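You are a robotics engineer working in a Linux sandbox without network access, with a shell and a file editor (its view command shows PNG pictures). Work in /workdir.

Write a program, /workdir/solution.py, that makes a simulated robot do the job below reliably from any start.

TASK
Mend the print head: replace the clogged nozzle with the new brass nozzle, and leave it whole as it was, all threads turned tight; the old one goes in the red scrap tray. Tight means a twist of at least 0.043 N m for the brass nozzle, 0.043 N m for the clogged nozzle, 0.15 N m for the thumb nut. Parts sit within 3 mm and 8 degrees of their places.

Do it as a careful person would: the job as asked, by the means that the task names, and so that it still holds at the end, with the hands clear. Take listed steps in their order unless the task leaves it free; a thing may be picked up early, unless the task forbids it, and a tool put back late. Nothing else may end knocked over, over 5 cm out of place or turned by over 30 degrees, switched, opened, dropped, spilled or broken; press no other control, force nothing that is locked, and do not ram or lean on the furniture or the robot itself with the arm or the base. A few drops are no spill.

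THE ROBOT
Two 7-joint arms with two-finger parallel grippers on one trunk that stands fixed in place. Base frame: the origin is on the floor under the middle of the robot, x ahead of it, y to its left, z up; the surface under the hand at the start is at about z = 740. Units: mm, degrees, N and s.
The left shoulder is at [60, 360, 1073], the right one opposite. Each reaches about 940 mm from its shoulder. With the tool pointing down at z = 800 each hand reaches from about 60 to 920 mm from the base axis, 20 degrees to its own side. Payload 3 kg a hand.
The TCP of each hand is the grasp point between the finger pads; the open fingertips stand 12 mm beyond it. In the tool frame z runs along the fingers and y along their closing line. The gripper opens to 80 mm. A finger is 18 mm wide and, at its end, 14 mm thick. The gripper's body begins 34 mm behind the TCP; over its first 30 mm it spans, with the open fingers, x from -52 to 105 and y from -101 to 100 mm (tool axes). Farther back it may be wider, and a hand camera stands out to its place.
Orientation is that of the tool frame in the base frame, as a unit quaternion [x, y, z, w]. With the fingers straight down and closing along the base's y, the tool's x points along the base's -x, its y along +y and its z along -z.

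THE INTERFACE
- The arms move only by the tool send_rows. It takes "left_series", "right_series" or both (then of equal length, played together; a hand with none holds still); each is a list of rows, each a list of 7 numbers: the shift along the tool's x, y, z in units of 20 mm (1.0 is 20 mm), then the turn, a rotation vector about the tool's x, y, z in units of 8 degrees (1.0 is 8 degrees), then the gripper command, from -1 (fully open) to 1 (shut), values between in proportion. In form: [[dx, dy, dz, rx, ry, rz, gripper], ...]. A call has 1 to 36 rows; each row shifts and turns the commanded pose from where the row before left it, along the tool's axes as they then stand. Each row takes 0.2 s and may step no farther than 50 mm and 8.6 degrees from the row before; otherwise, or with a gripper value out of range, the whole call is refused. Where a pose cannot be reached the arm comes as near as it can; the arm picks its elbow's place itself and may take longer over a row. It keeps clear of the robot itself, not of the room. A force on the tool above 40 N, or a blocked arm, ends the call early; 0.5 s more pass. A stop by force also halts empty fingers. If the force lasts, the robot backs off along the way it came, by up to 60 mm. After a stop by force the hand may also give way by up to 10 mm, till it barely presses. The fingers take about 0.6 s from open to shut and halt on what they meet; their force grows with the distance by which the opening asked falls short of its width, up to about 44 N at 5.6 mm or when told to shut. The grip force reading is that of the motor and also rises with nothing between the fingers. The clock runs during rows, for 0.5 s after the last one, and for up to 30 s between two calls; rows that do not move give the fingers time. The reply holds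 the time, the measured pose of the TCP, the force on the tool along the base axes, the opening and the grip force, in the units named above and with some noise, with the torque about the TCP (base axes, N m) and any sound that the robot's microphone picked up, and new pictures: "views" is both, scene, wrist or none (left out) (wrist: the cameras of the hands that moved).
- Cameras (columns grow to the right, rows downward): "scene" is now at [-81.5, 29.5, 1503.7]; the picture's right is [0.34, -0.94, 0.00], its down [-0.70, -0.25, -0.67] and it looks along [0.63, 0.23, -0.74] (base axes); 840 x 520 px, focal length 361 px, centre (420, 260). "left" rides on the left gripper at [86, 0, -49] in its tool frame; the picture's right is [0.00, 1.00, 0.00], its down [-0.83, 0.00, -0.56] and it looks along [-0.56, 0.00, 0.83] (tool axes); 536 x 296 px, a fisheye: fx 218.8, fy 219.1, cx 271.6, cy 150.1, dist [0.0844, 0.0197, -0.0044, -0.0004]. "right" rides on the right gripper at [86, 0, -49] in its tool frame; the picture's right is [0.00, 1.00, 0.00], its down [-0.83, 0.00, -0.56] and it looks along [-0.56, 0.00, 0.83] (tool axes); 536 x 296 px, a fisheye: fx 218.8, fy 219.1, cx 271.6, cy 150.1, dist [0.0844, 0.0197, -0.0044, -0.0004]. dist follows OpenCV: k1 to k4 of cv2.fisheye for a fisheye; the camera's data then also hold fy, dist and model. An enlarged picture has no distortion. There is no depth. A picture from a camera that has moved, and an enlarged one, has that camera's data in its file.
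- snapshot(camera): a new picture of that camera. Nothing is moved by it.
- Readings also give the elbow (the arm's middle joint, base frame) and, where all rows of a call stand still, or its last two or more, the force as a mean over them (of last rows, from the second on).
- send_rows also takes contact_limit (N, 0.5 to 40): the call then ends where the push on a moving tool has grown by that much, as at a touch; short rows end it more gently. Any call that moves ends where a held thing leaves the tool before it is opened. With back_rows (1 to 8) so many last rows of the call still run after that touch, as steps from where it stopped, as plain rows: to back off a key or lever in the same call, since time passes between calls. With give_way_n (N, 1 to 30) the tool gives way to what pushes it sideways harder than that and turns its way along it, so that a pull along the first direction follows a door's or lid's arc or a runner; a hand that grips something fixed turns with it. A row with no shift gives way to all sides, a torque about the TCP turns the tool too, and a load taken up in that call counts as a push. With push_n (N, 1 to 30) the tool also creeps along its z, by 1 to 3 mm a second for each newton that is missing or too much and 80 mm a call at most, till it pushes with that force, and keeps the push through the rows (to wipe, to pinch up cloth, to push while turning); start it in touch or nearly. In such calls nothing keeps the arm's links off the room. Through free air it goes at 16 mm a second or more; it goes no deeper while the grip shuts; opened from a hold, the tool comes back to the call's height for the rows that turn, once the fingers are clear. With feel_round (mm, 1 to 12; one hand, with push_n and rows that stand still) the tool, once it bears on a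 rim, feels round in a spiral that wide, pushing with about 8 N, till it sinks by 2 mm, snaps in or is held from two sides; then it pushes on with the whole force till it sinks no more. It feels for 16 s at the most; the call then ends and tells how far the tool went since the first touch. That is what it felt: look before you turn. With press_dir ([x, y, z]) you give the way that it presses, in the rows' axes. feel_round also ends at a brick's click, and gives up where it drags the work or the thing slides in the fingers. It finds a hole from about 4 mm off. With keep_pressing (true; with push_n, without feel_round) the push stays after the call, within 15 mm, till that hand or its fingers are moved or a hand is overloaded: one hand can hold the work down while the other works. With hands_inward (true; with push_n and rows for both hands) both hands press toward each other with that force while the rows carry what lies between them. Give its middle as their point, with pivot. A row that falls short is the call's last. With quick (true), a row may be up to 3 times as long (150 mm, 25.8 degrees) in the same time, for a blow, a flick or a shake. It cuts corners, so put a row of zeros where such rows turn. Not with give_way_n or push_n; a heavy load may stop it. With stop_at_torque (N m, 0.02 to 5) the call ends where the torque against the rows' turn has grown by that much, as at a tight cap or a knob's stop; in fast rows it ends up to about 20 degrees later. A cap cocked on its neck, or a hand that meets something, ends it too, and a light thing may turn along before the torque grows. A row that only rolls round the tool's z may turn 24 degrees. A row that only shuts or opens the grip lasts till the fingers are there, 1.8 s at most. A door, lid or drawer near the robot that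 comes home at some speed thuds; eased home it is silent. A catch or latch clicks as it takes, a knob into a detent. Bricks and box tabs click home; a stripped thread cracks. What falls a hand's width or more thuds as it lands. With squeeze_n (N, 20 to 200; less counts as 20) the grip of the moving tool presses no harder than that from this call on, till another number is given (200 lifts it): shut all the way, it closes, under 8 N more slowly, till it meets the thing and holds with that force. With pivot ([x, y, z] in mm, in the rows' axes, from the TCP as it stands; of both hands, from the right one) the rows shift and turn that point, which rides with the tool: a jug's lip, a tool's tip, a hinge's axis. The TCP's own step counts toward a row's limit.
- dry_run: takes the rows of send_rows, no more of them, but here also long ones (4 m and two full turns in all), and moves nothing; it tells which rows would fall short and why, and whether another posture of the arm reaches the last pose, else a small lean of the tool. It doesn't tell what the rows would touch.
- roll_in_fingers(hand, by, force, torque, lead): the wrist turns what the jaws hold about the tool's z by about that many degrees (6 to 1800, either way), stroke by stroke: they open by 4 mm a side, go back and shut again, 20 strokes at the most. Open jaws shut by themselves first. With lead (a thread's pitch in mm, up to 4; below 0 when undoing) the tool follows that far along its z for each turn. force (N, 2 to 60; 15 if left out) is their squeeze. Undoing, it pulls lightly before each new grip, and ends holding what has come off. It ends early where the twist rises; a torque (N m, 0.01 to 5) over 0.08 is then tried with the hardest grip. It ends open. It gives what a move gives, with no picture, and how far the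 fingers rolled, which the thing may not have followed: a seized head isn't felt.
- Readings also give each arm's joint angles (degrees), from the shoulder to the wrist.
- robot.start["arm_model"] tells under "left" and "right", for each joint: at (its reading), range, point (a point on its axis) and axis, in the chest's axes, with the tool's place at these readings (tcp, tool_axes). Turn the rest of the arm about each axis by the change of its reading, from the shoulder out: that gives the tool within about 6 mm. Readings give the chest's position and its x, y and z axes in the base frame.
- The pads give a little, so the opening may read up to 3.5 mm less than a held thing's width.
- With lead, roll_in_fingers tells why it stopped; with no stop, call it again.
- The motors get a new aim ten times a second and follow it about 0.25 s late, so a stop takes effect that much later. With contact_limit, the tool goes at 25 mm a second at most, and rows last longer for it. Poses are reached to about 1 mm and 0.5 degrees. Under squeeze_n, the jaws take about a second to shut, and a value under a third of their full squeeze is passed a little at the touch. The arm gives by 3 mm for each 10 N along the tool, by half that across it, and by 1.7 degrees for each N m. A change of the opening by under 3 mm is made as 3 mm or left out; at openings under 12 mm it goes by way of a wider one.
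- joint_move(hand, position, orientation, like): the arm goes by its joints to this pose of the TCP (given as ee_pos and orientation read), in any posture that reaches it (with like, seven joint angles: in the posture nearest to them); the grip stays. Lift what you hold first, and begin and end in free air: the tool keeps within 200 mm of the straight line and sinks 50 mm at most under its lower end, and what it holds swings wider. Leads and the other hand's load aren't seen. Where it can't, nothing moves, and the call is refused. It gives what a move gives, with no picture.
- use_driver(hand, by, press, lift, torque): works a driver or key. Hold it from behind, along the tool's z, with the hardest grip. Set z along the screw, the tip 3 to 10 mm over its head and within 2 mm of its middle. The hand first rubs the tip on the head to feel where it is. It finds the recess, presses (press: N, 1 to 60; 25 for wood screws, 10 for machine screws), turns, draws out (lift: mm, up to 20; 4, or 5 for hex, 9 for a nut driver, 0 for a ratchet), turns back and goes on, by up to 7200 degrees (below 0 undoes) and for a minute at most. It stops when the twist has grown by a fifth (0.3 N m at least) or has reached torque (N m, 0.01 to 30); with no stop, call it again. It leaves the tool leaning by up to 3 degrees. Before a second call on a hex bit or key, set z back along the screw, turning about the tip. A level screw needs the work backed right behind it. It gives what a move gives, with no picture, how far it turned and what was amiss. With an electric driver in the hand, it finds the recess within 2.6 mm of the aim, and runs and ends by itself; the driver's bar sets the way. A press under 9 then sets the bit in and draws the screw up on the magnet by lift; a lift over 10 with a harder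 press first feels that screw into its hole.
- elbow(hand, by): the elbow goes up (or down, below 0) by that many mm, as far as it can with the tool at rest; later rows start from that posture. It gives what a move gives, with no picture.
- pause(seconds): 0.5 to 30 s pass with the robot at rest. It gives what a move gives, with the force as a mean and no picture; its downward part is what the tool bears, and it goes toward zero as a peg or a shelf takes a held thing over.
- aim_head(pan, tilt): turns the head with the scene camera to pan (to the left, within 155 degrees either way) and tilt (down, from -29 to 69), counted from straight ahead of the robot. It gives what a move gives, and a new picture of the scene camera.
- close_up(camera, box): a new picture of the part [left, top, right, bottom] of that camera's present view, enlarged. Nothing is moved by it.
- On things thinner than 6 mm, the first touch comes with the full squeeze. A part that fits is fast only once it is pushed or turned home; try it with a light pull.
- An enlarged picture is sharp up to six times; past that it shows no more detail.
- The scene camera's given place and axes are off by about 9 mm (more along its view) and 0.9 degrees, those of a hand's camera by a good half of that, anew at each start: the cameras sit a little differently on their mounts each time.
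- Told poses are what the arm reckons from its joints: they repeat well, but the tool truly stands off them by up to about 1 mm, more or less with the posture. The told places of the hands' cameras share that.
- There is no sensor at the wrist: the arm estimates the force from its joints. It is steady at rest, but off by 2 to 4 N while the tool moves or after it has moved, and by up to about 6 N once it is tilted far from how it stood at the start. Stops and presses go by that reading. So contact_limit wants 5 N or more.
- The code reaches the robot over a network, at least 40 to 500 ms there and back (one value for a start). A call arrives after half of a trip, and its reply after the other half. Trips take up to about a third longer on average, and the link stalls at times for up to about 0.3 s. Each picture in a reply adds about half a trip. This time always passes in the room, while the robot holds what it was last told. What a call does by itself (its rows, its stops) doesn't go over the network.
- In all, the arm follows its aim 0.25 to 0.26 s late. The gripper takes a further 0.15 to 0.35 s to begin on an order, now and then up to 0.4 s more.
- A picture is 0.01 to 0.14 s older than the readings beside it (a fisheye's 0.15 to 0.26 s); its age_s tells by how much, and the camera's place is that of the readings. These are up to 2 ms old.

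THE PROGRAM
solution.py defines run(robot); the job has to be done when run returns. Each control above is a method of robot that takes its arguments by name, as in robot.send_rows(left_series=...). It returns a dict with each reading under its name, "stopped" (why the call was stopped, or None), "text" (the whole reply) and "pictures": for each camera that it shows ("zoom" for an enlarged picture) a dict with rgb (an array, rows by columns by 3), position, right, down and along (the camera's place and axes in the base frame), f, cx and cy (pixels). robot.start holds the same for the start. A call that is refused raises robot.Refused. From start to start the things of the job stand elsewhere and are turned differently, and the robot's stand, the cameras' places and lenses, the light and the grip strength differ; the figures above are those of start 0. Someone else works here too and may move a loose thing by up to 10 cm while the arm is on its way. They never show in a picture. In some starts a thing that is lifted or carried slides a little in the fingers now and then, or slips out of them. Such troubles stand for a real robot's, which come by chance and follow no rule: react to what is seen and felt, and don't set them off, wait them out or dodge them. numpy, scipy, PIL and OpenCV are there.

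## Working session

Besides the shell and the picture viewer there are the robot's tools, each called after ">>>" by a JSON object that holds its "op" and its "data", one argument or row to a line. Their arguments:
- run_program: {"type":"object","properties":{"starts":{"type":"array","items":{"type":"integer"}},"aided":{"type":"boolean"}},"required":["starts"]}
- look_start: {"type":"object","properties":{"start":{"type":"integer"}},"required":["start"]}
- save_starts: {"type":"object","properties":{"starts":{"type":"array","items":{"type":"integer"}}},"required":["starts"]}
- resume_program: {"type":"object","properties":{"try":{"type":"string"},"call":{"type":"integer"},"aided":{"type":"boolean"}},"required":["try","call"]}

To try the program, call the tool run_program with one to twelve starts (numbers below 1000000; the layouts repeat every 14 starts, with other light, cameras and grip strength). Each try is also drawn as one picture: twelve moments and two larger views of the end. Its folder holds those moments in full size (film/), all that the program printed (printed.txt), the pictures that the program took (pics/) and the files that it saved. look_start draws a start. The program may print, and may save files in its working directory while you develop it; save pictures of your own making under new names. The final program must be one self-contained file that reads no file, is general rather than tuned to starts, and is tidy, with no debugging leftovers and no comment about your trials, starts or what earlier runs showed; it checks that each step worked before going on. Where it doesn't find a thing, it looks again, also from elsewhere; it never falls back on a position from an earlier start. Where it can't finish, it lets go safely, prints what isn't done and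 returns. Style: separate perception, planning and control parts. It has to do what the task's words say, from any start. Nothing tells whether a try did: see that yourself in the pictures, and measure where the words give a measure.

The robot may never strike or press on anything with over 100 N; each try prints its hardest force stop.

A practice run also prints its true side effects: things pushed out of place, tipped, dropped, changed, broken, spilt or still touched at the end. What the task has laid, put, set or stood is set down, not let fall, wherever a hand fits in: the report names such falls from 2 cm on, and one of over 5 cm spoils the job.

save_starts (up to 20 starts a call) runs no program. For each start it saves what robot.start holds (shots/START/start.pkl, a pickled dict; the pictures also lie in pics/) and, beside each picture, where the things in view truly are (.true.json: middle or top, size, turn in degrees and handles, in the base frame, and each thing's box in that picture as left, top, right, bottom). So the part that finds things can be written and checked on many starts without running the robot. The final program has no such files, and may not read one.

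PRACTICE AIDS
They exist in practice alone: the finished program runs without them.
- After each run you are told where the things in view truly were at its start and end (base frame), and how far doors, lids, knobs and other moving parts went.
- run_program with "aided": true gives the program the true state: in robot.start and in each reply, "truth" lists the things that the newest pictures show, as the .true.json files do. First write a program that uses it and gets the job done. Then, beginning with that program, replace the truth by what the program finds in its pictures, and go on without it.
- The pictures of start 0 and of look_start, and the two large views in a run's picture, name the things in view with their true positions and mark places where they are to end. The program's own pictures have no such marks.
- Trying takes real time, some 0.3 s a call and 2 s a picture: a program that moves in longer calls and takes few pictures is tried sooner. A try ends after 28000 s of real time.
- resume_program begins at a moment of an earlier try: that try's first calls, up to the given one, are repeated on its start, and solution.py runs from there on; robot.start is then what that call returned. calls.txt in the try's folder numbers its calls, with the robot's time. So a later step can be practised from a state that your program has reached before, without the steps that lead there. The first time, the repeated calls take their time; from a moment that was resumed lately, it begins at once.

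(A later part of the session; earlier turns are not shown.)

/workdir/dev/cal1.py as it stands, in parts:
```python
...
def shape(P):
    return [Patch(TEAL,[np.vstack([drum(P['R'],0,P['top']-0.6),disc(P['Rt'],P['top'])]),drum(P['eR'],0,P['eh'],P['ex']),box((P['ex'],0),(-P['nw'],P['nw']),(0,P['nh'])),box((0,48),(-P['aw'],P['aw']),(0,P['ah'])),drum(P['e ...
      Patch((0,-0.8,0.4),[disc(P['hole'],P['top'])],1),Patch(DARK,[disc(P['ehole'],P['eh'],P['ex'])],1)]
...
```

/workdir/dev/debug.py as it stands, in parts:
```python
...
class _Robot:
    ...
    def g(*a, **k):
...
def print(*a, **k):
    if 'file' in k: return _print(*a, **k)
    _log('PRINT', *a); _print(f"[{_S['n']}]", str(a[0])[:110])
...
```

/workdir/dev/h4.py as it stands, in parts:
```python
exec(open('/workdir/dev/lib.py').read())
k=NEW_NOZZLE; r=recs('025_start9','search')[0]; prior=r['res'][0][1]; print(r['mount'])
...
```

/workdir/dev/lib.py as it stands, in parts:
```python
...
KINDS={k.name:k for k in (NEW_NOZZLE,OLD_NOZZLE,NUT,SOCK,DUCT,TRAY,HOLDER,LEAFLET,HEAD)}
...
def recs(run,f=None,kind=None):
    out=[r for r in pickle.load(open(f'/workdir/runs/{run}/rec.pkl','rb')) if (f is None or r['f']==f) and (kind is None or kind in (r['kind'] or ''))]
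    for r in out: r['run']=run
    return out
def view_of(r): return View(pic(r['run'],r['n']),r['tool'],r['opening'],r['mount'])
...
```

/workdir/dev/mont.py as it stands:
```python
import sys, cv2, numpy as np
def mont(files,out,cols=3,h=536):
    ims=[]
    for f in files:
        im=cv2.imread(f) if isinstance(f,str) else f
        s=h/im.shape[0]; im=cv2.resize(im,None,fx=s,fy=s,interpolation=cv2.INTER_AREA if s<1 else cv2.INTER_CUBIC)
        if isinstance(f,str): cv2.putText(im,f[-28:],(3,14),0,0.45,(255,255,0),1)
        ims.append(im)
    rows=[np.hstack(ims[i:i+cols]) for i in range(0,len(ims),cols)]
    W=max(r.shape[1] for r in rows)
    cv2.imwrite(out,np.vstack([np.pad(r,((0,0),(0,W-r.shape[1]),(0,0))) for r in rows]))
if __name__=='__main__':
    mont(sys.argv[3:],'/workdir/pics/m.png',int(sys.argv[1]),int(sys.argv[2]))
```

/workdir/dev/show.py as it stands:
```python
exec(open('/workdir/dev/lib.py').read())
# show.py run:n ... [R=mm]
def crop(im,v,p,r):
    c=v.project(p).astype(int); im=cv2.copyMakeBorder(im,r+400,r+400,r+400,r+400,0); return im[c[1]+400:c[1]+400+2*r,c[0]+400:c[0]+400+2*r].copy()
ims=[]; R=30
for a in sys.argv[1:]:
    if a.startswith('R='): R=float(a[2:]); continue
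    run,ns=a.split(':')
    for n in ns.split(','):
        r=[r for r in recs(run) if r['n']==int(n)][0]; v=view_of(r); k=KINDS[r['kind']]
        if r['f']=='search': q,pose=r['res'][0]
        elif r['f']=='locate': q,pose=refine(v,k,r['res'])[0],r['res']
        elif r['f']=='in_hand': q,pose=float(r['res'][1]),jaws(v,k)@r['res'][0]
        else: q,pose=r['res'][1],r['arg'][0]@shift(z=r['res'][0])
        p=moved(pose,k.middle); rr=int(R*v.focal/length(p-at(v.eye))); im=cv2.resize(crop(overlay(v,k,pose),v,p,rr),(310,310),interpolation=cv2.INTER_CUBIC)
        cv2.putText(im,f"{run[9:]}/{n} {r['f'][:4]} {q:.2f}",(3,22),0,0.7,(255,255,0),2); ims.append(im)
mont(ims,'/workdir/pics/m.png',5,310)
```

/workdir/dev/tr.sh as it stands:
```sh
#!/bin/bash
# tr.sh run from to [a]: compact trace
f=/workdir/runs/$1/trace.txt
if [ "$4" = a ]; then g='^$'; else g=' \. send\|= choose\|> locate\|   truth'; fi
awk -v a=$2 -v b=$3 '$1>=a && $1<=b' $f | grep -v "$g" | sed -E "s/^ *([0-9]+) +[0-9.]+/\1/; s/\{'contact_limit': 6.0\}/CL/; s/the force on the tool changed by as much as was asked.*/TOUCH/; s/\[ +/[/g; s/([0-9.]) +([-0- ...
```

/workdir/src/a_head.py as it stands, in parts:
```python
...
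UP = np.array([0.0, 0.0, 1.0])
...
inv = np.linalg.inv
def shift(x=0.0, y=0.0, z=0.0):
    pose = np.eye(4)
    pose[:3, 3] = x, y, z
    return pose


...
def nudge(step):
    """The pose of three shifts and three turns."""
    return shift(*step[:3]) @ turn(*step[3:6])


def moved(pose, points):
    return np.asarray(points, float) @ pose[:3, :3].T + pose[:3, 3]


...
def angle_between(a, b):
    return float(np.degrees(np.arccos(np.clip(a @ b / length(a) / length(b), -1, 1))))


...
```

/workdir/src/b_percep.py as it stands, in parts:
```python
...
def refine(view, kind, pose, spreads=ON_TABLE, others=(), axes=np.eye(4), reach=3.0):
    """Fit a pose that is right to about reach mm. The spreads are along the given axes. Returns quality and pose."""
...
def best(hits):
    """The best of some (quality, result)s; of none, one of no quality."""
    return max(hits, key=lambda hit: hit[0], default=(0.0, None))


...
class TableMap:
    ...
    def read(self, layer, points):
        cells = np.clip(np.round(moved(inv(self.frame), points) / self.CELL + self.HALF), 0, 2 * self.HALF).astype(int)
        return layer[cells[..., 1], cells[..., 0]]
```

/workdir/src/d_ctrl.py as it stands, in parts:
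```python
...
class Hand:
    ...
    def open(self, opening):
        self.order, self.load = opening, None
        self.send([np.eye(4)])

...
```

```bash
cd /workdir && W=190 dev/tr.sh 031_start9 73 140 a
```

```text
73     . send l 4 CL [623.4 -48.7 755.8] s-180 l-10 w 27.6 F [0.6 -1.1 0.1]
73    = lower left [623.5 -49.4 755.1]z[17 0 -98]y-180 2 -> 0.74
73   = descend  -> <c0.1 [623.5 -49.4 755.1] s-180 l-10 w27 q[32,46,5,97,-19,31,51]>
74   . send l 1 {'squeeze_n': 200.0} [623.4 -48.7 755.7] s-180 l-10 w 11.6 F [0.9 -0.7 0.]
75   . send l 6  [623.3 -48.9 787.2] s-180 l-10 w 11.6 F [1.3 -0.7 -1.5]
75  = pick  -> True
75  > seat left brass
76   = in_hand pic77 brass [-23.3 -0.1 13.4]z[98 1 -18]y1 -> ([-23.3 -0.1 13.4]z[98 1 -18]y1 True)
76      truth [630.0, -49.0, 779.0] yaw -91.0 tilt 90 mine [630.1 -48.9 778.1] tilt 90.0 intool [-5.2 -0.1 9.2]
76   = choose left (nut duct sock clogged) -> <c1.0 [721.2 46.6 851.4] s20 l80 w21 q[36,44,0,100,-112,62,-33]>
77   . send l 36  [700.2 50. 889.6] s42 l65 w 11.6 F [0.2 -1.1 -2.5] [32 39 4 101 -94 57 -17]
78   . send l 11  [721.7 46.4 877.6] s20 l80 w 11.6 F [0.3 0.1 -1.6]
79   . send l 2  [721.8 46.5 877.6] s20 l80 w 11.6 F [0.5 0. -1.6]
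80   = in_hand pic81 brass [-23.3 -0.1 13.4]z[98 1 -18]y1 -> ([-22.1 -0.4 17.1]z[94 1 -35]y0 False)
80      truth [730.0, 50.0, 871.0] yaw 97.0 tilt 0 mine [730.7 50. 871.] tilt 10.5 intool [-4.9 -0.5 9.9]
80   = choose left (nut duct sock clogged) -> <c0.5 [722.2 46.6 852.8] s20 l69 w21 q[33,41,0,99,-105,51,-41]>
81   . send l 3  [722.7 46.5 878.7] s20 l69 w 11.6 F [-0.4 -0.3 -2.1]
82   . send l 1  [721.7 46.7 878.6] s20 l69 w 11.6 F [1.7 -0.6 -2.5]
83   . send l 1  [721.7 46.5 878.3] s20 l69 w 11.6 F [0.7 0.5 -2.5]
84   . send l 1  [722.9 46.8 879.9] s20 l69 w 11.6 F [1. 0. -1.7]
85   . send l 1  [721.6 46.5 878.] s20 l69 w 11.6 F [1.3 0.2 -1.7]
86   . send l 2  [721.8 46.6 878.1] s20 l69 w 11.6 F [1.4 0.2 -1.7]
87   = in_hand pic88 brass [-22.1 -0.4 17.1]z[94 1 -35]y0 -> ([-22.1 -0.5 17.1]z[94 0 -35]y0 True)
87      truth [729.0, 49.0, 870.0] yaw 97.0 tilt 10 mine [729.4 49.7 869.9] tilt 0.1 intool [-4.9 0.2 10.]
87   = choose left (nut duct sock clogged) -> <c0.5 [722.2 46.5 852.8] s20 l69 w21 q[33,41,0,99,-105,51,-41]>
88   . send l 1  [722.4 47. 878.6] s21 l69 w 11.6 F [0.9 1. -1.8]
89   . send l 1  [722.6 47.1 878.9] s21 l69 w 11.6 F [1.2 0.8 -1.4]
90   . send l 1  [721.4 45.9 879.2] s20 l69 w 11.6 F [1.4 0.7 -2.4]
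91   . send l 1  [722.7 46.2 878.6] s20 l69 w 11.6 F [0.6 -0.3 -1.4]
92   . send l 1  [721.6 46.9 870.1] s20 l69 w 11.6 F [1. -1. -1.2]
93   . send l 1  [722.2 46.7 869.7] s20 l69 w 11.6 F [0.6 0. -1.1]
94   . send l 1  [722.2 46.6 869.8] s20 l70 w 11.6 F [0.8 -0.2 -1.4]
95   . send l 1  [722.2 46.6 869.8] s21 l69 w 11.6 F [1.8 -0.4 -1.8]
96    . send l 7 CL [722.4 46.3 865.7] s20 l69 w 11.6 F [0.5 0.4 -1.5]   TOUCH
97    . send l 5 CL [722.6 46.3 865.6] s20 l70 w 11.6 F [0.8 -0.1 -2.]   TOUCH
97   = lower left [722.2 46.5 851.8]z[88 32 -35]y21 3 2 -> 13.82
98   . send l 8 {'push_n': 8, 'press_dir': '..', 'feel_round': 4} [725.4 47.8 856.] s21 l70 w 11.6 F [0.5 -0.2 -0.3]   it sank and bears again, or is held from two sides; the com {'the left 
99   . send l 6 {'push_n': 1, 'press_dir': '..'} [725.4 47.8 855.9] s21 l71 w 11.6 F [0.9 -0.8 0.4]
100   . send l 1  [725.4 47.9 855.8] s21 l70 w 21.7 F [0.5 -0.9 -0.8]
101   . send l 6  [725.2 47.8 887.7] s21 l70 w 21.7 F [0. -0.6 -3.]
101  = seat  -> True
101  > fasten left brass
101   > hover_over_seat left brass
101    = choose left (nut duct sock clogged) -> <c0.5 [729.8 49.7 855.4] s110 l-0 w25 q[22,46,3,78,-3,57,-44]>
102    . send l 26  [730. 49.5 887.2] s110 l0 w 24.5 F [1.1 0.9 0.3] [8 48 24 77 -20 59 -35]
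103    . send l 2  [730.2 49.9 887.] s110 l0 w 24.5 F [1.2 0.7 -0.3]
103   = hover_over_seat  -> <c0.5 [729.8 49.7 855.4] s110 l-0 w25 q[22,46,3,78,-3,57,-44]>
104   = on_seat pic105 brass [729.8 49.7 820.1]z[0 0 100]y90 -> (2.76 0.89)
104      truth [730.0, 50.0, 841.0] yaw 103.0 tilt 0
104   > reach_down left brass <c0.5 [729.8 49.7 855.4] s110 l-0 w25 q[22,46,3,78,-3,57,-44]>
105     . send l 7 CL [729.8 49.2 860.3] s110 l0 w 24.5 F [1.4 0.5 0.3]
106     . send l 5 CL [729.7 50.1 855.7] s110 l0 w 24.5 F [1. -0.6 0.4]
106    = lower left [729.8 49.7 855.4]z[0 0 -100]y110 1.50 -> 0.32
107   . send l 6  [729.7 49.4 855.6] s-175 l0 w 24.5 F [1.3 -0.5 0.3]
108   . roll l 0 {'by': 360, 'lead': 0.8, 'force': 26, 'torque': 0.06} [730.3 49.7 854.9] s5 l0 w 20.1 F [1.2 -1. -0.2] [0 55 36 76 -34 59 -134]  {'fingers rolled': 360.0, 'strokes': 3}
109   . send l 12  [730.7 49.8 855.] s170 l-0 w 25.1 F [0.4 -0.6 -0.2]
110   . send l 1  [729.7 49.7 855.3] s170 l-0 w 25.1 F [1.3 -1. 0.]
111   . send l 1  [729.4 49.7 855.1] s170 l0 w 25.1 F [1.7 1. -0.4]
112   . send l 1  [730.6 50.1 856.1] s170 l-0 w 25.1 F [0.6 0.4 -1.]
113   . roll l 0 {'by': 360, 'lead': 0.8, 'force': 26, 'torque': 0.06} [730.7 49.5 855.3] s-9 l0 w 19.9 F [0.5 -0.4 1.] [1 55 34 76 -32 59 -148]  {'fingers rolled': 360.0, 'strokes': 5}
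114   . send l 13  [731.2 49.4 855.6] s172 l-0 w 24.9 F [1.2 -0.9 -0.5] [22 48 4 78 -3 54 18]
115   . send l 1  [730.4 50.7 855.8] s171 l-0 w 24.9 F [2.3 0.4 -0.1]
116   . send l 1  [729.3 49.3 855.5] s172 l0 w 24.9 F [0.3 -0.7 -0.8]
117   . send l 1  [730.4 49.5 855.5] s172 l0 w 24.9 F [0.5 -1.1 -0.4]
118   . send l 1  [729.8 49.6 857.1] s172 l-0 w 24.9 F [2.1 -0.1 0.3]
119   . roll l 0 {'by': 360, 'lead': 0.8, 'force': 26, 'torque': 0.06} [730.2 49.8 855.4] s-9 l0 w 19.9 F [2. -0.1 -0.1] [2 54 33 77 -31 58 -149]  {'fingers rolled': 360.0, 'strokes': 3}
120   . send l 13  [729.4 49.5 855.] s172 l-0 w 24.9 F [2.3 -0.4 -0.5] [23 48 2 78 -2 53 17]
121   . send l 1  [729.9 49.9 855.6] s171 l-0 w 24.9 F [1.9 0.5 0.4]
122   . send l 1  [729.9 50.3 855.1] s171 l0 w 24.9 F [1.8 -0.7 0.3]
123   . send l 1  [730.1 49. 856.4] s172 l0 w 24.9 F [1.7 -0.6 -0.1]
124   . send l 1  [730. 49.9 855.3] s172 l0 w 24.9 F [1.2 -0.8 -0.6]
125   . roll l 0 {'by': 360, 'lead': 0.8, 'force': 26, 'torque': 0.06} [729.9 49.6 855.7] s57 l-0 w 19.8 F [1.1 -0.9 0.6] [9 51 21 77 -20 56 -88] the twist at the wrist rose to the torque as
126   . send l 9  [730.2 49.9 855.7] s178 l-0 w 24.7 F [1.8 -0.4 -0.3]
127   . roll l 0 {'by': 360, 'lead': 0.8, 'force': 26, 'torque': 0.06} [729.6 49.8 855.7] s174 l0 w 19.4 F [1.3 -0.3 -1.3] [24 48 1 78 -1 54 20] the twist at the wrist rose to the torque ask
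128   . send l 1 {'squeeze_n': 30} [729.6 49.8 855.7] s174 l0 w 11.4 F [1.5 -0.2 -1.1]
129   . send l 12  [729.6 50. 855.8] s144 l0 w 11.4 F [2.1 -1.2 0.4]
130   . send l 1  [729.6 49.9 855.8] s145 l0 w 25.5 F [2.4 -1.2 0.2]
131   . send l 1  [729.6 50. 855.8] s145 l0 w 25.5 F [2.2 -1. 0.1]
132   . send l 6  [729.6 50. 887.3] s145 l0 w 25.5 F [1.1 0.5 -1.2]
133   = on_seat pic134 brass [729.8 49.7 820.1]z[0 0 100]y90 -> (0.22 0.88)
133      truth [730.0, 50.0, 839.0] yaw 103.0 tilt 0
```

```bash
cd /workdir && python dev/show.py 031_start9:77,81,88
```

```text
(no output)
```

View /workdir/pics/m.png

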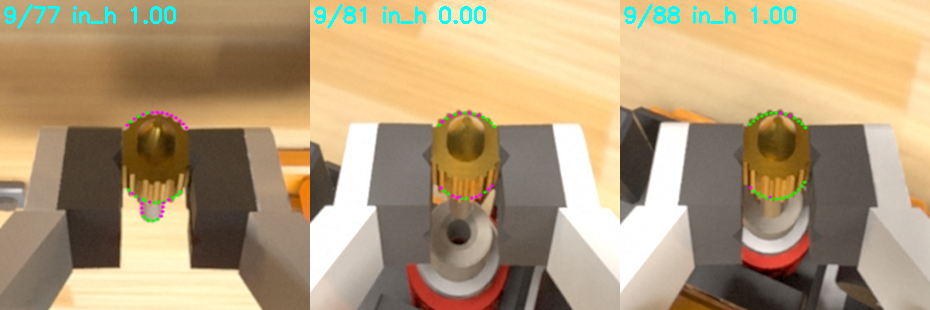

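```bash
cd /workdir && sed -n 288,300p src/b_percep.py && cat > dev/ih.py <<'EOF'
exec(open('/workdir/dev/lib.py').read())
runs=sorted(os.path.basename(r) for r in glob.glob('/workdir/runs/02[346]_*')+glob.glob('/workdir/runs/031_*'))
def parts(view,kind,held,shape=None):
    k=kind if shape is None else replace(kind,shape=shape)
    middle=moved(held,kind.middle)
    def fitted(slid,swung=0,give=0):
        guess = shift(*middle) @ nudge((0, 0, slid, 0, swung, 0)) @ shift(*-middle) @ held
        spreads = (0.1 * give, 0.5, 3, 0.5, 3 * give, 0.7)
        q,p=refine(view,k,view.tool@guess,spreads,axes=view.tool,reach=4); return q,inv(view.tool)@p
    return fitted
for run in runs:
    try: rs=recs(run,'in_hand','nozzle')
    except Exception: continue
    for r in rs:
        v=view_of(r); k=KINDS[r['kind']]; held=r['arg'][0]
        f=parts(v,k,held); g=parts(v,k,held,k.shape[:1])
        q,p=f(0); q2,p2=g(0)
        lq,lp=best([f(s,w,1) for s in (0,5,-5) for w in (0,12,-12,25,-25,180)])
        t=r.get('truth'); tt=moved(inv(v.tool),t['centre']) if t else np.zeros(3)
        print(run[4:],r['n'],r['kind'][:3],f"lean {angle_between(v.tool[:3,2],-UP):.0f} q {q:.2f} head-only {q2:.2f} loose {lq:.2f} ang {angle_between(lp[:3,2],held[:3,2]):.0f} firm {r['res'][1]} terr {(angle_between((v.tool@held)[:3,2],UP)-t['tilt']) if t else 0:.0f} d",(tt-moved(held,(0,0,18.5))).round(1), (tt-moved(p,(0,0,18.5))).round(1)[2], (tt-moved(p2,(0,0,18.5))).round(1)[2])
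EOF
python dev/ih.py
```

```text
            reversed_ones = [guess for guess in guesses[2:] if not is_near(guess, guesses[0], np.inf, 130)]
            for guess in guesses[:2] + reversed_ones[:1]:
                quality, pose = refine(view, kind, guess, others=others, reach=0.25 * kind.radius)
                if 0.05 < quality < 0.6:
                    quality, pose = refine(view, kind, pose, others=others, reach=0.2 * kind.radius)
                found.append((quality, pose))
    return sorted(found, key=lambda hit: -hit[0])


def in_hand(view, kind, held):
    """The pose of a held thing in the tool's frame, and whether it is seen to sit at the angle it was taken at.

    One camera can hardly tell a shift along its ray, so the pose is kept unless the thing has plainly slid or swung."""
start17 167 clo lean 0 q 0.75 head-only 0.93 loose 0.78 ang 1 firm True terr 0 d [-1.1 -0.2  1.3] 1.0 1.0
start17 171 clo lean 35 q 0.86 head-only 1.00 loose 0.84 ang 0 firm True terr 0 d [-1.7 -0.   0.9] 0.9 0.9
start17 195 bra lean 0 q 0.27 head-only 0.11 loose 0.26 ang 0 firm False terr -1 d [ 0.5  5.8 -0.3] -0.0 -0.8
start17 211 bra lean 0 q 0.81 head-only 0.97 loose 0.82 ang 0 firm True terr -0 d [0.  0.8 0.3] 0.2 0.2
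start17 214 bra lean 90 q 0.62 head-only 0.79 loose 0.65 ang 0 firm True terr -1 d [0.2 0.4 0.9] 0.9 0.9
start18 162 clo lean 1 q 0.89 head-only 1.00 loose 0.88 ang 2 firm True terr 1 d [0.3 0.5 4.5] 0.6 0.6
start18 170 clo lean 30 q 0.86 head-only 0.92 loose 0.95 ang 2 firm True terr 1 d [0.1 0.3 0.7] 1.2 1.2
start18 211 bra lean 10 q 0.52 head-only 0.29 loose 0.61 ang 25 firm True terr 0 d [0.2 0.2 0.4] 1.0 -2.1
start18 237 bra lean 10 q 0.72 head-only 0.87 loose 0.78 ang 1 firm True terr -0 d [-0.2  0.1 -0. ] 0.1 0.2
start18 242 bra lean 80 q 0.36 head-only 0.86 loose 0.59 ang 11 firm True terr 0 d [1.2 1.  0.5] 0.6 0.6
start19 188 clo lean 0 q 0.77 head-only 0.88 loose 0.81 ang 0 firm True terr 0 d [2.6 0.1 1. ] 0.7 0.7
start19 193 clo lean 50 q 0.62 head-only 0.81 loose 0.64 ang 1 firm True terr -0 d [ 1.4 -0.1  1. ] 0.4 0.4
start19 213 bra lean 10 q 0.70 head-only 0.73 loose 0.72 ang 1 firm True terr -0 d [-0.8 -0.7  0.2] 0.3 0.3
start19 216 bra lean 80 q 0.08 head-only 0.67 loose 0.57 ang 10 firm True terr -1 d [-0.5  0.1 -0.6] -0.5 -0.6
start21 167 clo lean 0 q 0.75 head-only 1.00 loose 0.77 ang 1 firm True terr 0 d [-0.1 -0.7  0.7] 0.7 0.7
start21 170 clo lean 45 q 0.68 head-only 0.91 loose 0.72 ang 2 firm True terr 0 d [-0.1 -0.   0.8] 0.8 0.8
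start21 206 bra lean 5 q 0.28 head-only 0.33 loose 0.43 ang 13 firm False terr -30 d [10.7  0.4 -3.2] -5.0 -5.1
start21 227 bra lean 0 q 0.33 head-only 0.37 loose 0.47 ang 174 firm True terr -15 d [10.8 -0.1  0.7] 0.6 0.8
start21 235 bra lean 75 q 0.50 head-only 0.58 loose 0.56 ang 179 firm True terr -165 d [11.   0.5  0.4] -0.1 -0.1
start21 240 bra lean 76 q 0.50 head-only 0.55 loose 0.58 ang 175 firm True terr -165 d [10.9 -0.2  1. ] 0.7 0.7
start22 167 clo lean 0 q 0.80 head-only 0.96 loose 0.84 ang 1 firm True terr -1 d [ 0.9 -0.3  2.6] -0.8 -0.8
start22 170 clo lean 50 q 0.63 head-only 1.00 loose 0.73 ang 1 firm True terr 1 d [ 1.8 -0.8  0. ] 0.1 0.1
start22 174 clo lean 45 q 0.89 head-only 0.94 loose 0.89 ang 0 firm True terr 1 d [ 0.9 -1.  -0.4] -0.3 -0.3
start22 178 clo lean 50 q 0.72 head-only 0.98 loose 0.74 ang 0 firm True terr 1 d [ 1.  -1.  -0.5] -0.2 -0.2
start22 182 clo lean 50 q 0.75 head-only 1.00 loose 0.75 ang 0 firm True terr 1 d [ 1.1 -1.  -0.1] 0.1 0.1
start22 187 clo lean 45 q 0.69 head-only 0.94 loose 0.71 ang 0 firm True terr 1 d [ 1.1 -1.6 -0.3] -0.3 -0.2
start22 210 bra lean 10 q 0.55 head-only 0.59 loose 0.68 ang 0 firm True terr -0 d [ 1.1 -0.4 -1.1] -0.5 -0.6
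start22 215 bra lean 80 q 0.65 head-only 0.93 loose 0.68 ang 0 firm True terr -1 d [ 0.7  0.6 -1. ] -0.3 -0.3
start24 149 clo lean 0 q 0.74 head-only 0.96 loose 0.78 ang 1 firm True terr -1 d [-0.9  0.1  0.7] 0.9 0.9
start24 154 clo lean 45 q 0.72 head-only 1.00 loose 0.72 ang 0 firm True terr 0 d [-0.3 -0.5  0.6] 0.6 0.6
start27 166 clo lean 0 q 0.56 head-only 1.00 loose 0.56 ang 0 firm True terr 0 d [ 0.5 -0.2  0.3] -0.1 -0.1
start27 170 clo lean 50 q 0.55 head-only 1.00 loose 0.56 ang 0 firm True terr 0 d [ 0.9 -0.2  0.4] 0.1 0.1
start27 196 bra lean 5 q 0.09 head-only 0.71 loose 0.70 ang 11 firm True terr -0 d [ 0.2 -0.2  0.8] 1.1 1.2
start27 202 bra lean 85 q 0.50 head-only 0.63 loose 0.69 ang 12 firm True terr -1 d [0.7 0.2 0.7] 0.4 0.4
start28 171 clo lean 0 q 0.80 head-only 1.00 loose 0.76 ang 1 firm True terr 1 d [0.8 0.5 1.4] 1.4 1.4
start28 175 clo lean 45 q 0.74 head-only 1.00 loose 0.75 ang 0 firm True terr 0 d [ 0.3 -0.9  1. ] 0.6 0.6
start28 204 bra lean 10 q 0.25 head-only 0.28 loose 0.26 ang 25 firm False terr 0 d [ 0.  -0.2  0.5] 0.7 0.7
start28 207 bra lean 10 q 0.32 head-only 0.37 loose 0.32 ang 0 firm False terr 0 d [0.7 0.3 0.5] 0.3 0.5
start28 228 bra lean 0 q 0.90 head-only 0.90 loose 0.89 ang 0 firm True terr 0 d [ 1.3 -0.6  0.6] 1.0 0.9
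start28 233 bra lean 91 q 0.54 head-only 0.83 loose 0.66 ang 1 firm True terr 0 d [ 0.1  0.6 -0.6] -0.2 -0.2
start19 191 clo lean 0 q 0.74 head-only 0.90 loose 0.77 ang 1 firm True terr 0 d [1.3 0.5 4. ] 0.4 0.4
start19 195 clo lean 50 q 0.74 head-only 0.97 loose 0.73 ang 2 firm True terr 0 d [-0.   0.5  1.5] 1.7 1.7
start19 212 bra lean 10 q 0.70 head-only 0.70 loose 0.77 ang 1 firm True terr -0 d [-1.2 -0.2  0.8] 1.3 1.3
start19 216 bra lean 80 q 0.07 head-only 0.77 loose 0.59 ang 11 firm False terr -1 d [-1.2  1.6  0.1] 0.2 0.2
start19 220 bra lean 69 q 0.62 head-only 0.62 loose 0.68 ang 1 firm True terr -11 d [-1.4  0.7 -1.2] -1.2 -1.2
start21 171 clo lean 0 q 0.78 head-only 0.93 loose 0.80 ang 1 firm True terr 1 d [-0.7 -0.6  2.7] 1.5 1.5
start21 174 clo lean 35 q 0.81 head-only 1.00 loose 0.83 ang 1 firm True terr 0 d [-0.6  0.1  1.9] 0.4 0.4
start21 212 bra lean 10 q 0.45 head-only 0.60 loose 0.46 ang 0 firm True terr 0 d [ 0.3 -0.5  0.9] 1.3 1.3
start21 229 bra lean 0 q 0.65 head-only 0.76 loose 0.68 ang 11 firm True terr -0 d [-0.4  0.6  0.2] 0.2 0.0
start21 234 bra lean 90 q 0.40 head-only 0.58 loose 0.60 ang 25 firm True terr 0 d [ 0.2 -0.3  0.7] 0.9 0.9
start24 191 clo lean 0 q 0.69 head-only 1.00 loose 0.65 ang 2 firm True terr 0 d [-0.5 -0.4  2.8] 0.9 1.0
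start24 194 clo lean 35 q 0.71 head-only 0.83 loose 0.84 ang 6 firm True terr 2 d [-1.7 -0.2  2.9] 1.0 1.0
start24 235 bra lean 10 q 0.64 head-only 0.74 loose 0.66 ang 1 firm True terr 0 d [-0.4  0.2  0.1] 0.3 0.3
start24 239 bra lean 80 q 0.17 head-only 0.68 loose 0.53 ang 9 firm True terr 0 d [0.6 0.4 0.3] 0.7 0.6
start29 188 clo lean 0 q 0.85 head-only 1.00 loose 0.88 ang 1 firm True terr 0 d [-0.7  0.6  1.8] 0.3 0.3
start29 195 clo lean 40 q 0.79 head-only 0.95 loose 0.89 ang 2 firm True terr -0 d [0.3 0.3 0.1] 0.1 0.1
start29 224 bra lean 10 q 0.89 head-only 0.89 loose 0.88 ang 0 firm True terr 0 d [0.7 0.2 0.3] -0.2 -0.2
start29 240 bra lean 4 q 0.70 head-only 0.82 loose 0.80 ang 1 firm True terr -0 d [-0.5  0.2 -0.1] -0.1 -0.1
start29 248 bra lean 85 q 0.54 head-only 0.75 loose 0.58 ang 11 firm True terr 0 d [-0.3 -0.4  1.6] 0.6 0.6
start29 661 bra lean 5 q 0.00 head-only 0.00 loose 0.00 ang 0 firm False terr 93 d [  62.9 -107.8  -66.8] -66.8 -66.8
start34 196 clo lean 0 q 0.77 head-only 1.00 loose 0.81 ang 2 firm True terr 0 d [-1.3  0.4  1.5] 0.6 0.6
start34 199 clo lean 50 q 0.70 head-only 1.00 loose 0.69 ang 3 firm True terr 0 d [-1.  -0.5  1.9] 1.0 1.0
start34 220 bra lean 17 q 0.68 head-only 0.68 loose 0.68 ang 0 firm True terr 0 d [-1.5 -0.6 -0. ] 0.4 0.4
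start34 224 bra lean 73 q 0.77 head-only 0.77 loose 0.81 ang 1 firm True terr 0 d [0.2 0.  0.5] 0.7 0.7
start39 208 clo lean 0 q 0.72 head-only 1.00 loose 0.74 ang 0 firm True terr 0 d [ 0.1 -0.3  2.7] 0.1 0.1
start39 218 clo lean 45 q 0.73 head-only 1.00 loose 0.73 ang 0 firm True terr 1 d [0.1 0.  0.4] -0.2 -0.2
start39 244 bra lean 15 q 0.87 head-only 0.97 loose 0.88 ang 1 firm True terr -0 d [ 0.5 -0.4 -0.3] -0.3 -0.3
start39 257 bra lean 0 q 0.73 head-only 0.71 loose 0.73 ang 0 firm True terr -0 d [0.5 0.1 0.3] 0.0 0.0
start39 261 bra lean 90 q 0.57 head-only 0.87 loose 0.65 ang 1 firm True terr 0 d [-0.3  0.3  0.1] 0.2 0.2
start9 213 clo lean 1 q 0.84 head-only 0.97 loose 0.81 ang 1 firm True terr -0 d [-0.  -0.1  1.6] 0.2 0.2
start9 217 clo lean 35 q 0.81 head-only 1.00 loose 0.86 ang 1 firm True terr 0 d [0.4 0.1 2.1] 0.5 0.5
start42 184 clo lean 0 q 0.70 head-only 0.98 loose 0.73 ang 2 firm True terr 0 d [-0.7 -0.3  1.4] 1.0 1.1
start42 188 clo lean 40 q 0.51 head-only 0.77 loose 0.68 ang 4 firm True terr 1 d [-1.5  0.2  2.6] 1.8 1.8
start42 216 bra lean 10 q 0.37 head-only 0.49 loose 0.34 ang 0 firm True terr 1 d [ 0.6  0.3 -0.4] -0.3 -0.3
start42 235 bra lean 0 q 0.86 head-only 0.82 loose 0.83 ang 0 firm True terr 0 d [ 0.1  0.  -0.3] 0.1 -0.0
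start42 242 bra lean 91 q 0.59 head-only 0.76 loose 0.61 ang 1 firm True terr -1 d [ 0.6  0.5 -0.1] -0.0 -0.0
start42 480 clo lean 0 q 0.27 head-only 0.23 loose 0.36 ang 11 firm False terr 0 d [ 3.8 -0.2 -4.4] -2.3 -2.1
start42 495 clo lean 0 q 0.18 head-only 0.12 loose 0.35 ang 9 firm False terr 0 d [ 3.5  0.  -6.7] -2.8 -6.5
start43 201 clo lean 0 q 0.77 head-only 1.00 loose 0.83 ang 1 firm True terr 0 d [-0.3 -0.1  1.3] 0.6 0.5
start43 204 clo lean 40 q 0.83 head-only 1.00 loose 0.80 ang 3 firm True terr 0 d [-0.3 -0.5  1. ] 0.3 0.3
start43 233 bra lean 0 q 0.73 head-only 0.90 loose 0.75 ang 0 firm True terr 1 d [ 0.3 -0.7  1.2] -0.3 -0.2
start43 250 bra lean 5 q 0.61 head-only 0.67 loose 0.78 ang 2 firm True terr 0 d [-1.3 -0.5  1.3] 0.9 0.8
start43 255 bra lean 85 q 0.54 head-only 0.83 loose 0.73 ang 11 firm True terr 0 d [-1.1  0.2  2. ] 1.3 1.4
start43 578 clo lean 10 q 0.42 head-only 0.34 loose 0.44 ang 12 firm True terr 0 d [ 6.6  0.2 -4.9] -4.3 -4.1
start43 594 clo lean 5 q 0.55 head-only 0.52 loose 0.58 ang 1 firm True terr 1 d [ 7.3 -0.2 -4.9] -3.4 -3.7
start44 180 clo lean 0 q 0.88 head-only 0.93 loose 0.89 ang 1 firm True terr 0 d [ 0.2 -0.8  1.2] 0.0 0.0
start44 187 clo lean 50 q 0.73 head-only 0.98 loose 0.74 ang 2 firm True terr 0 d [-0.3  0.5  1.8] 0.7 0.7
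start44 220 bra lean 0 q 0.21 head-only 0.64 loose 0.33 ang 161 firm False terr -1 d [ 0.3  1.7 -0.6] -0.1 -0.2
start44 237 bra lean 5 q 0.59 head-only 0.52 loose 0.63 ang 0 firm True terr -0 d [ 0.1 -0.9  0.2] 1.3 1.3
start44 243 bra lean 85 q 0.62 head-only 0.89 loose 0.55 ang 10 firm True terr 0 d [ 0.1  1.  -0.3] 0.8 0.8
start44 516 clo lean 5 q 0.31 head-only 0.26 loose 0.30 ang 13 firm True terr 12 d [ 5.4 -0.3 -3.8] -1.2 -1.3
start44 525 clo lean 10 q 0.42 head-only 0.46 loose 0.59 ang 25 firm True terr 12 d [ 5.2  0.5 -1.5] -1.6 -1.6
start46 186 clo lean 0 q 0.75 head-only 1.00 loose 0.80 ang 1 firm True terr 0 d [-0.2 -0.6  1.6] 0.1 0.1
start46 194 clo lean 55 q 0.75 head-only 1.00 loose 0.75 ang 0 firm True terr -0 d [0.5 0.3 2.4] 0.4 0.4
start46 229 clo lean 30 q 0.79 head-only 0.69 loose 0.79 ang 0 firm True terr -1 d [ 0.8  0.9 -0.6] -0.3 -0.4
start46 251 bra lean 10 q 0.60 head-only 0.52 loose 0.61 ang 1 firm True terr 0 d [ 1.  -0.1 -1.1] -0.5 -0.7
start46 271 bra lean 10 q 0.75 head-only 0.90 loose 0.87 ang 1 firm True terr -0 d [-0.6  0.  -1.2] -0.9 -0.8
start46 275 bra lean 79 q 0.68 head-only 0.93 loose 0.73 ang 0 firm True terr 0 d [0.9 0.9 0.3] 0.4 0.4
start46 527 clo lean 30 q 0.48 head-only 0.51 loose 0.49 ang 11 firm True terr 1 d [ 5.2 -1.  -2.1] -1.6 -1.5
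start46 536 clo lean 30 q 0.53 head-only 0.50 loose 0.60 ang 11 firm True terr 1 d [ 4.3  0.6 -1.8] -1.4 -1.4
start47 184 clo lean 0 q 0.78 head-only 0.94 loose 0.77 ang 0 firm True terr 0 d [1.8 0.1 3.1] 0.9 0.9
start47 189 clo lean 50 q 0.76 head-only 0.97 loose 0.76 ang 1 firm True terr -0 d [0.8 0.5 1.5] 1.5 1.5
start47 211 bra lean 10 q 0.55 head-only 0.72 loose 0.81 ang 12 firm True terr -0 d [-1.2 -0.3  0.9] 1.4 1.5
start47 216 bra lean 80 q 0.57 head-only 0.79 loose 0.72 ang 11 firm True terr -1 d [ 0.6  1.6 -0.1] 0.1 0.1
start47 467 clo lean 15 q 0.65 head-only 0.79 loose 0.76 ang 1 firm True terr 0 d [-1.  -0.7 -2. ] 1.3 1.4
start47 480 clo lean 5 q 0.71 head-only 0.74 loose 0.89 ang 1 firm True terr 0 d [-1.6 -1.7  0.7] 1.0 1.1
start48 192 clo lean 0 q 0.82 head-only 0.90 loose 0.76 ang 0 firm True terr 0 d [ 0.5 -0.5  3.1] 0.8 0.8
start48 199 clo lean 50 q 0.63 head-only 0.81 loose 0.70 ang 2 firm True terr -0 d [ 0.7  0.5 -0.1] -0.3 -0.4
start48 219 bra lean 17 q 0.75 head-only 0.74 loose 0.76 ang 0 firm True terr -0 d [0.1 0.4 1.7] 1.5 1.5
start48 223 bra lean 73 q 0.86 head-only 0.88 loose 0.86 ang 0 firm True terr 0 d [-0.5  0.3  1.1] 1.1 1.1
start48 488 clo lean 10 q 0.00 head-only 0.35 loose 0.34 ang 24 firm False terr 1 d [-0.3 -2.3  1.5] 2.0 2.0
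start48 499 clo lean 0 q 0.18 head-only 0.60 loose 0.50 ang 24 firm False terr 2 d [-0.1 -2.4  1.1] 1.4 1.4
start48 504 clo lean 15 q 0.42 head-only 0.46 loose 0.46 ang 0 firm True terr 27 d [ 0.7 -2.5  4.8] 4.4 4.4
start48 513 clo lean 20 q 0.37 head-only 0.37 loose 0.52 ang 11 firm True terr 27 d [ 0.5 -2.4  4.5] 4.3 4.3
start49 185 clo lean 0 q 0.79 head-only 0.97 loose 0.76 ang 1 firm True terr 0 d [-0.3  0.1  2.4] 0.4 0.4
start49 189 clo lean 45 q 0.73 head-only 1.00 loose 0.75 ang 0 firm True terr -0 d [ 0.5 -0.7  0.1] 0.1 0.1
start49 221 bra lean 15 q 0.02 head-only 0.53 loose 0.44 ang 24 firm False terr 1 d [ 2.1 -1.2 -0.3] -1.2 -1.2
start49 245 bra lean 0 q 0.88 head-only 0.87 loose 0.90 ang 1 firm True terr -0 d [ 1.  -0.2  0.2] 0.4 0.2
start49 249 bra lean 90 q 0.55 head-only 0.86 loose 0.59 ang 25 firm True terr 0 d [ 0.9  0.3 -0.4] -0.5 -0.5
start49 493 clo lean 25 q 0.52 head-only 0.62 loose 0.67 ang 2 firm True terr -0 d [-1.3  0.8 -3.7] 0.0 -0.1
start49 509 clo lean 0 q 0.54 head-only 0.64 loose 0.72 ang 1 firm True terr -0 d [-0.  -0.5  0. ] 0.1 -0.2
start9 50 bra lean 0 q 0.27 head-only 0.25 loose 0.32 ang 10 firm False terr 0 d [ 5.7 -2.2  1.4] -3.4 -3.4
start9 77 bra lean 10 q 0.62 head-only 0.82 loose 0.79 ang 1 firm True terr -0 d [-0.1 -0.1 -0.9] -0.4 -0.4
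start9 81 bra lean 80 q 0.31 head-only 0.79 loose 0.59 ang 10 firm False terr 0 d [ 0.1 -0.5 -0.3] 0.4 0.4
start9 88 bra lean 69 q 0.70 head-only 0.79 loose 0.73 ang 1 firm True terr -10 d [-0.1  0.5 -0.6] -0.8 -0.8
```

```bash
cd /workdir && cat > dev/ih2.py <<'EOF'
exec(open('/workdir/dev/ih.py').read().split('for run in runs')[0])
out=[]
for run in runs:
    try: rs=recs(run,'in_hand','brass')
    except Exception: continue
    for r in rs:
        v=view_of(r); k=KINDS[r['kind']]; held=r['arg'][0]
        f=parts(v,k,held); g=parts(v,k,held,k.shape[:1])
        q=best([g(s) for s in (0,5,-5)])[0]; q180=best([g(s,180) for s in (0,5,-5)])[0]
        F=best([f(s) for s in (0,5,-5)])[0]; F180=best([f(s,180) for s in (0,5,-5)])[0]
        t=r.get('truth')
        out.append(f"{run[9:]}/{r['n']} l{angle_between(v.tool[:3,2],-UP):.0f} h {g(0)[0]:.2f} {q:.2f} {q180:.2f} f {F:.2f} {F180:.2f} e{(angle_between((v.tool@held)[:3,2],UP)-t['tilt']) if t else 0:.0f}")
for i in range(0,len(out),3): print(' | '.join(f'{x:50s}' for x in out[i:i+3]))
EOF
python dev/ih2.py; python dev/show.py 023_start18:211 023_start28:204 026_start42:216 026_start44:220 026_start49:221 023_start27:196 026_start46:251 023_start21:227,235 024_start21:212
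```

```text
17/195 l0 h 0.11 0.14 0.17 f 0.27 0.22 e-1         | 17/211 l0 h 0.97 0.97 0.96 f 0.81 0.01 e-0         | 17/214 l90 h 0.79 0.79 0.85 f 0.62 0.02 e-1       
18/211 l10 h 0.29 0.62 0.62 f 0.52 0.33 e0         | 18/237 l10 h 0.87 0.87 0.86 f 0.75 0.22 e-0        | 18/242 l80 h 0.86 0.86 0.90 f 0.36 0.02 e0        
19/213 l10 h 0.73 0.73 0.77 f 0.70 0.01 e-0        | 19/216 l80 h 0.67 0.90 0.80 f 0.17 0.05 e-1        | 21/206 l5 h 0.33 0.33 0.33 f 0.28 0.34 e-30       
21/227 l0 h 0.37 0.37 0.39 f 0.33 0.43 e-15        | 21/235 l75 h 0.58 0.58 0.58 f 0.50 0.31 e-165      | 21/240 l76 h 0.55 0.61 0.61 f 0.50 0.47 e-165     
22/210 l10 h 0.59 0.59 0.69 f 0.55 0.02 e-0        | 22/215 l80 h 0.93 0.93 0.93 f 0.65 0.02 e-1        | 27/196 l5 h 0.71 0.71 0.73 f 0.23 0.01 e-0        
27/202 l85 h 0.63 0.67 0.66 f 0.50 0.01 e-1        | 28/204 l10 h 0.28 0.28 0.29 f 0.27 0.05 e0         | 28/207 l10 h 0.37 0.39 0.39 f 0.32 0.13 e0        
28/228 l0 h 0.90 0.93 0.89 f 0.90 0.06 e0          | 28/233 l91 h 0.83 0.83 0.78 f 0.54 0.17 e0         | 19/212 l10 h 0.70 0.70 0.77 f 0.70 0.01 e-0       
19/216 l80 h 0.77 0.77 0.81 f 0.09 0.04 e-1        | 19/220 l69 h 0.62 0.66 0.60 f 0.66 0.34 e-11       | 21/212 l10 h 0.60 0.60 0.60 f 0.45 0.18 e0        
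21/229 l0 h 0.76 0.79 0.78 f 0.65 0.01 e-0         | 21/234 l90 h 0.58 0.66 0.67 f 0.42 0.12 e0         | 24/235 l10 h 0.74 0.74 0.78 f 0.64 0.20 e0        
24/239 l80 h 0.68 0.68 0.76 f 0.51 0.04 e0         | 29/224 l10 h 0.89 0.89 0.75 f 0.89 0.13 e0         | 29/240 l4 h 0.82 0.82 0.79 f 0.70 0.01 e-0        
29/248 l85 h 0.75 0.78 0.75 f 0.54 0.06 e0         | 29/661 l5 h 0.00 0.00 0.00 f 0.00 0.00 e93         | 34/220 l17 h 0.68 0.68 0.68 f 0.68 0.41 e0        
34/224 l73 h 0.77 0.77 0.77 f 0.77 0.19 e0         | 39/244 l15 h 0.97 0.97 0.45 f 0.87 0.09 e-0        | 39/257 l0 h 0.71 0.71 0.57 f 0.73 0.03 e-0        
39/261 l90 h 0.87 0.87 0.71 f 0.60 0.03 e0         | 42/216 l10 h 0.49 0.51 0.53 f 0.37 0.19 e1         | 42/235 l0 h 0.82 0.82 0.71 f 0.86 0.13 e0         
42/242 l91 h 0.76 0.76 0.65 f 0.61 0.38 e-1        | 43/233 l0 h 0.90 0.90 0.90 f 0.73 0.21 e1          | 43/250 l5 h 0.67 0.70 0.69 f 0.61 0.17 e0         
43/255 l85 h 0.83 0.83 0.83 f 0.56 0.00 e0         | 44/220 l0 h 0.64 0.64 0.59 f 0.21 0.35 e-1         | 44/237 l5 h 0.52 0.53 0.57 f 0.59 0.01 e-0        
44/243 l85 h 0.89 0.89 0.82 f 0.62 0.02 e0         | 46/251 l10 h 0.52 0.55 0.55 f 0.60 0.28 e0         | 46/271 l10 h 0.90 0.90 0.90 f 0.75 0.05 e-0       
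46/275 l79 h 0.93 0.93 0.93 f 0.68 0.01 e0         | 47/211 l10 h 0.72 0.72 0.78 f 0.58 0.01 e-0        | 47/216 l80 h 0.79 0.86 0.83 f 0.62 0.07 e-1       
48/219 l17 h 0.74 0.74 0.62 f 0.76 0.51 e-0        | 48/223 l73 h 0.88 0.88 0.88 f 0.86 0.24 e0         | 49/221 l15 h 0.53 0.53 0.47 f 0.02 0.29 e1        
49/245 l0 h 0.87 0.87 0.86 f 0.88 0.03 e-0         | 49/249 l90 h 0.86 0.90 0.78 f 0.57 0.18 e0         | 9/50 l0 h 0.25 0.25 0.22 f 0.27 0.04 e0           
9/77 l10 h 0.82 0.82 0.86 f 0.62 0.04 e-0          | 9/81 l80 h 0.79 0.82 0.75 f 0.33 0.02 e0           | 9/88 l69 h 0.79 0.79 0.81 f 0.76 0.21 e-10        
```

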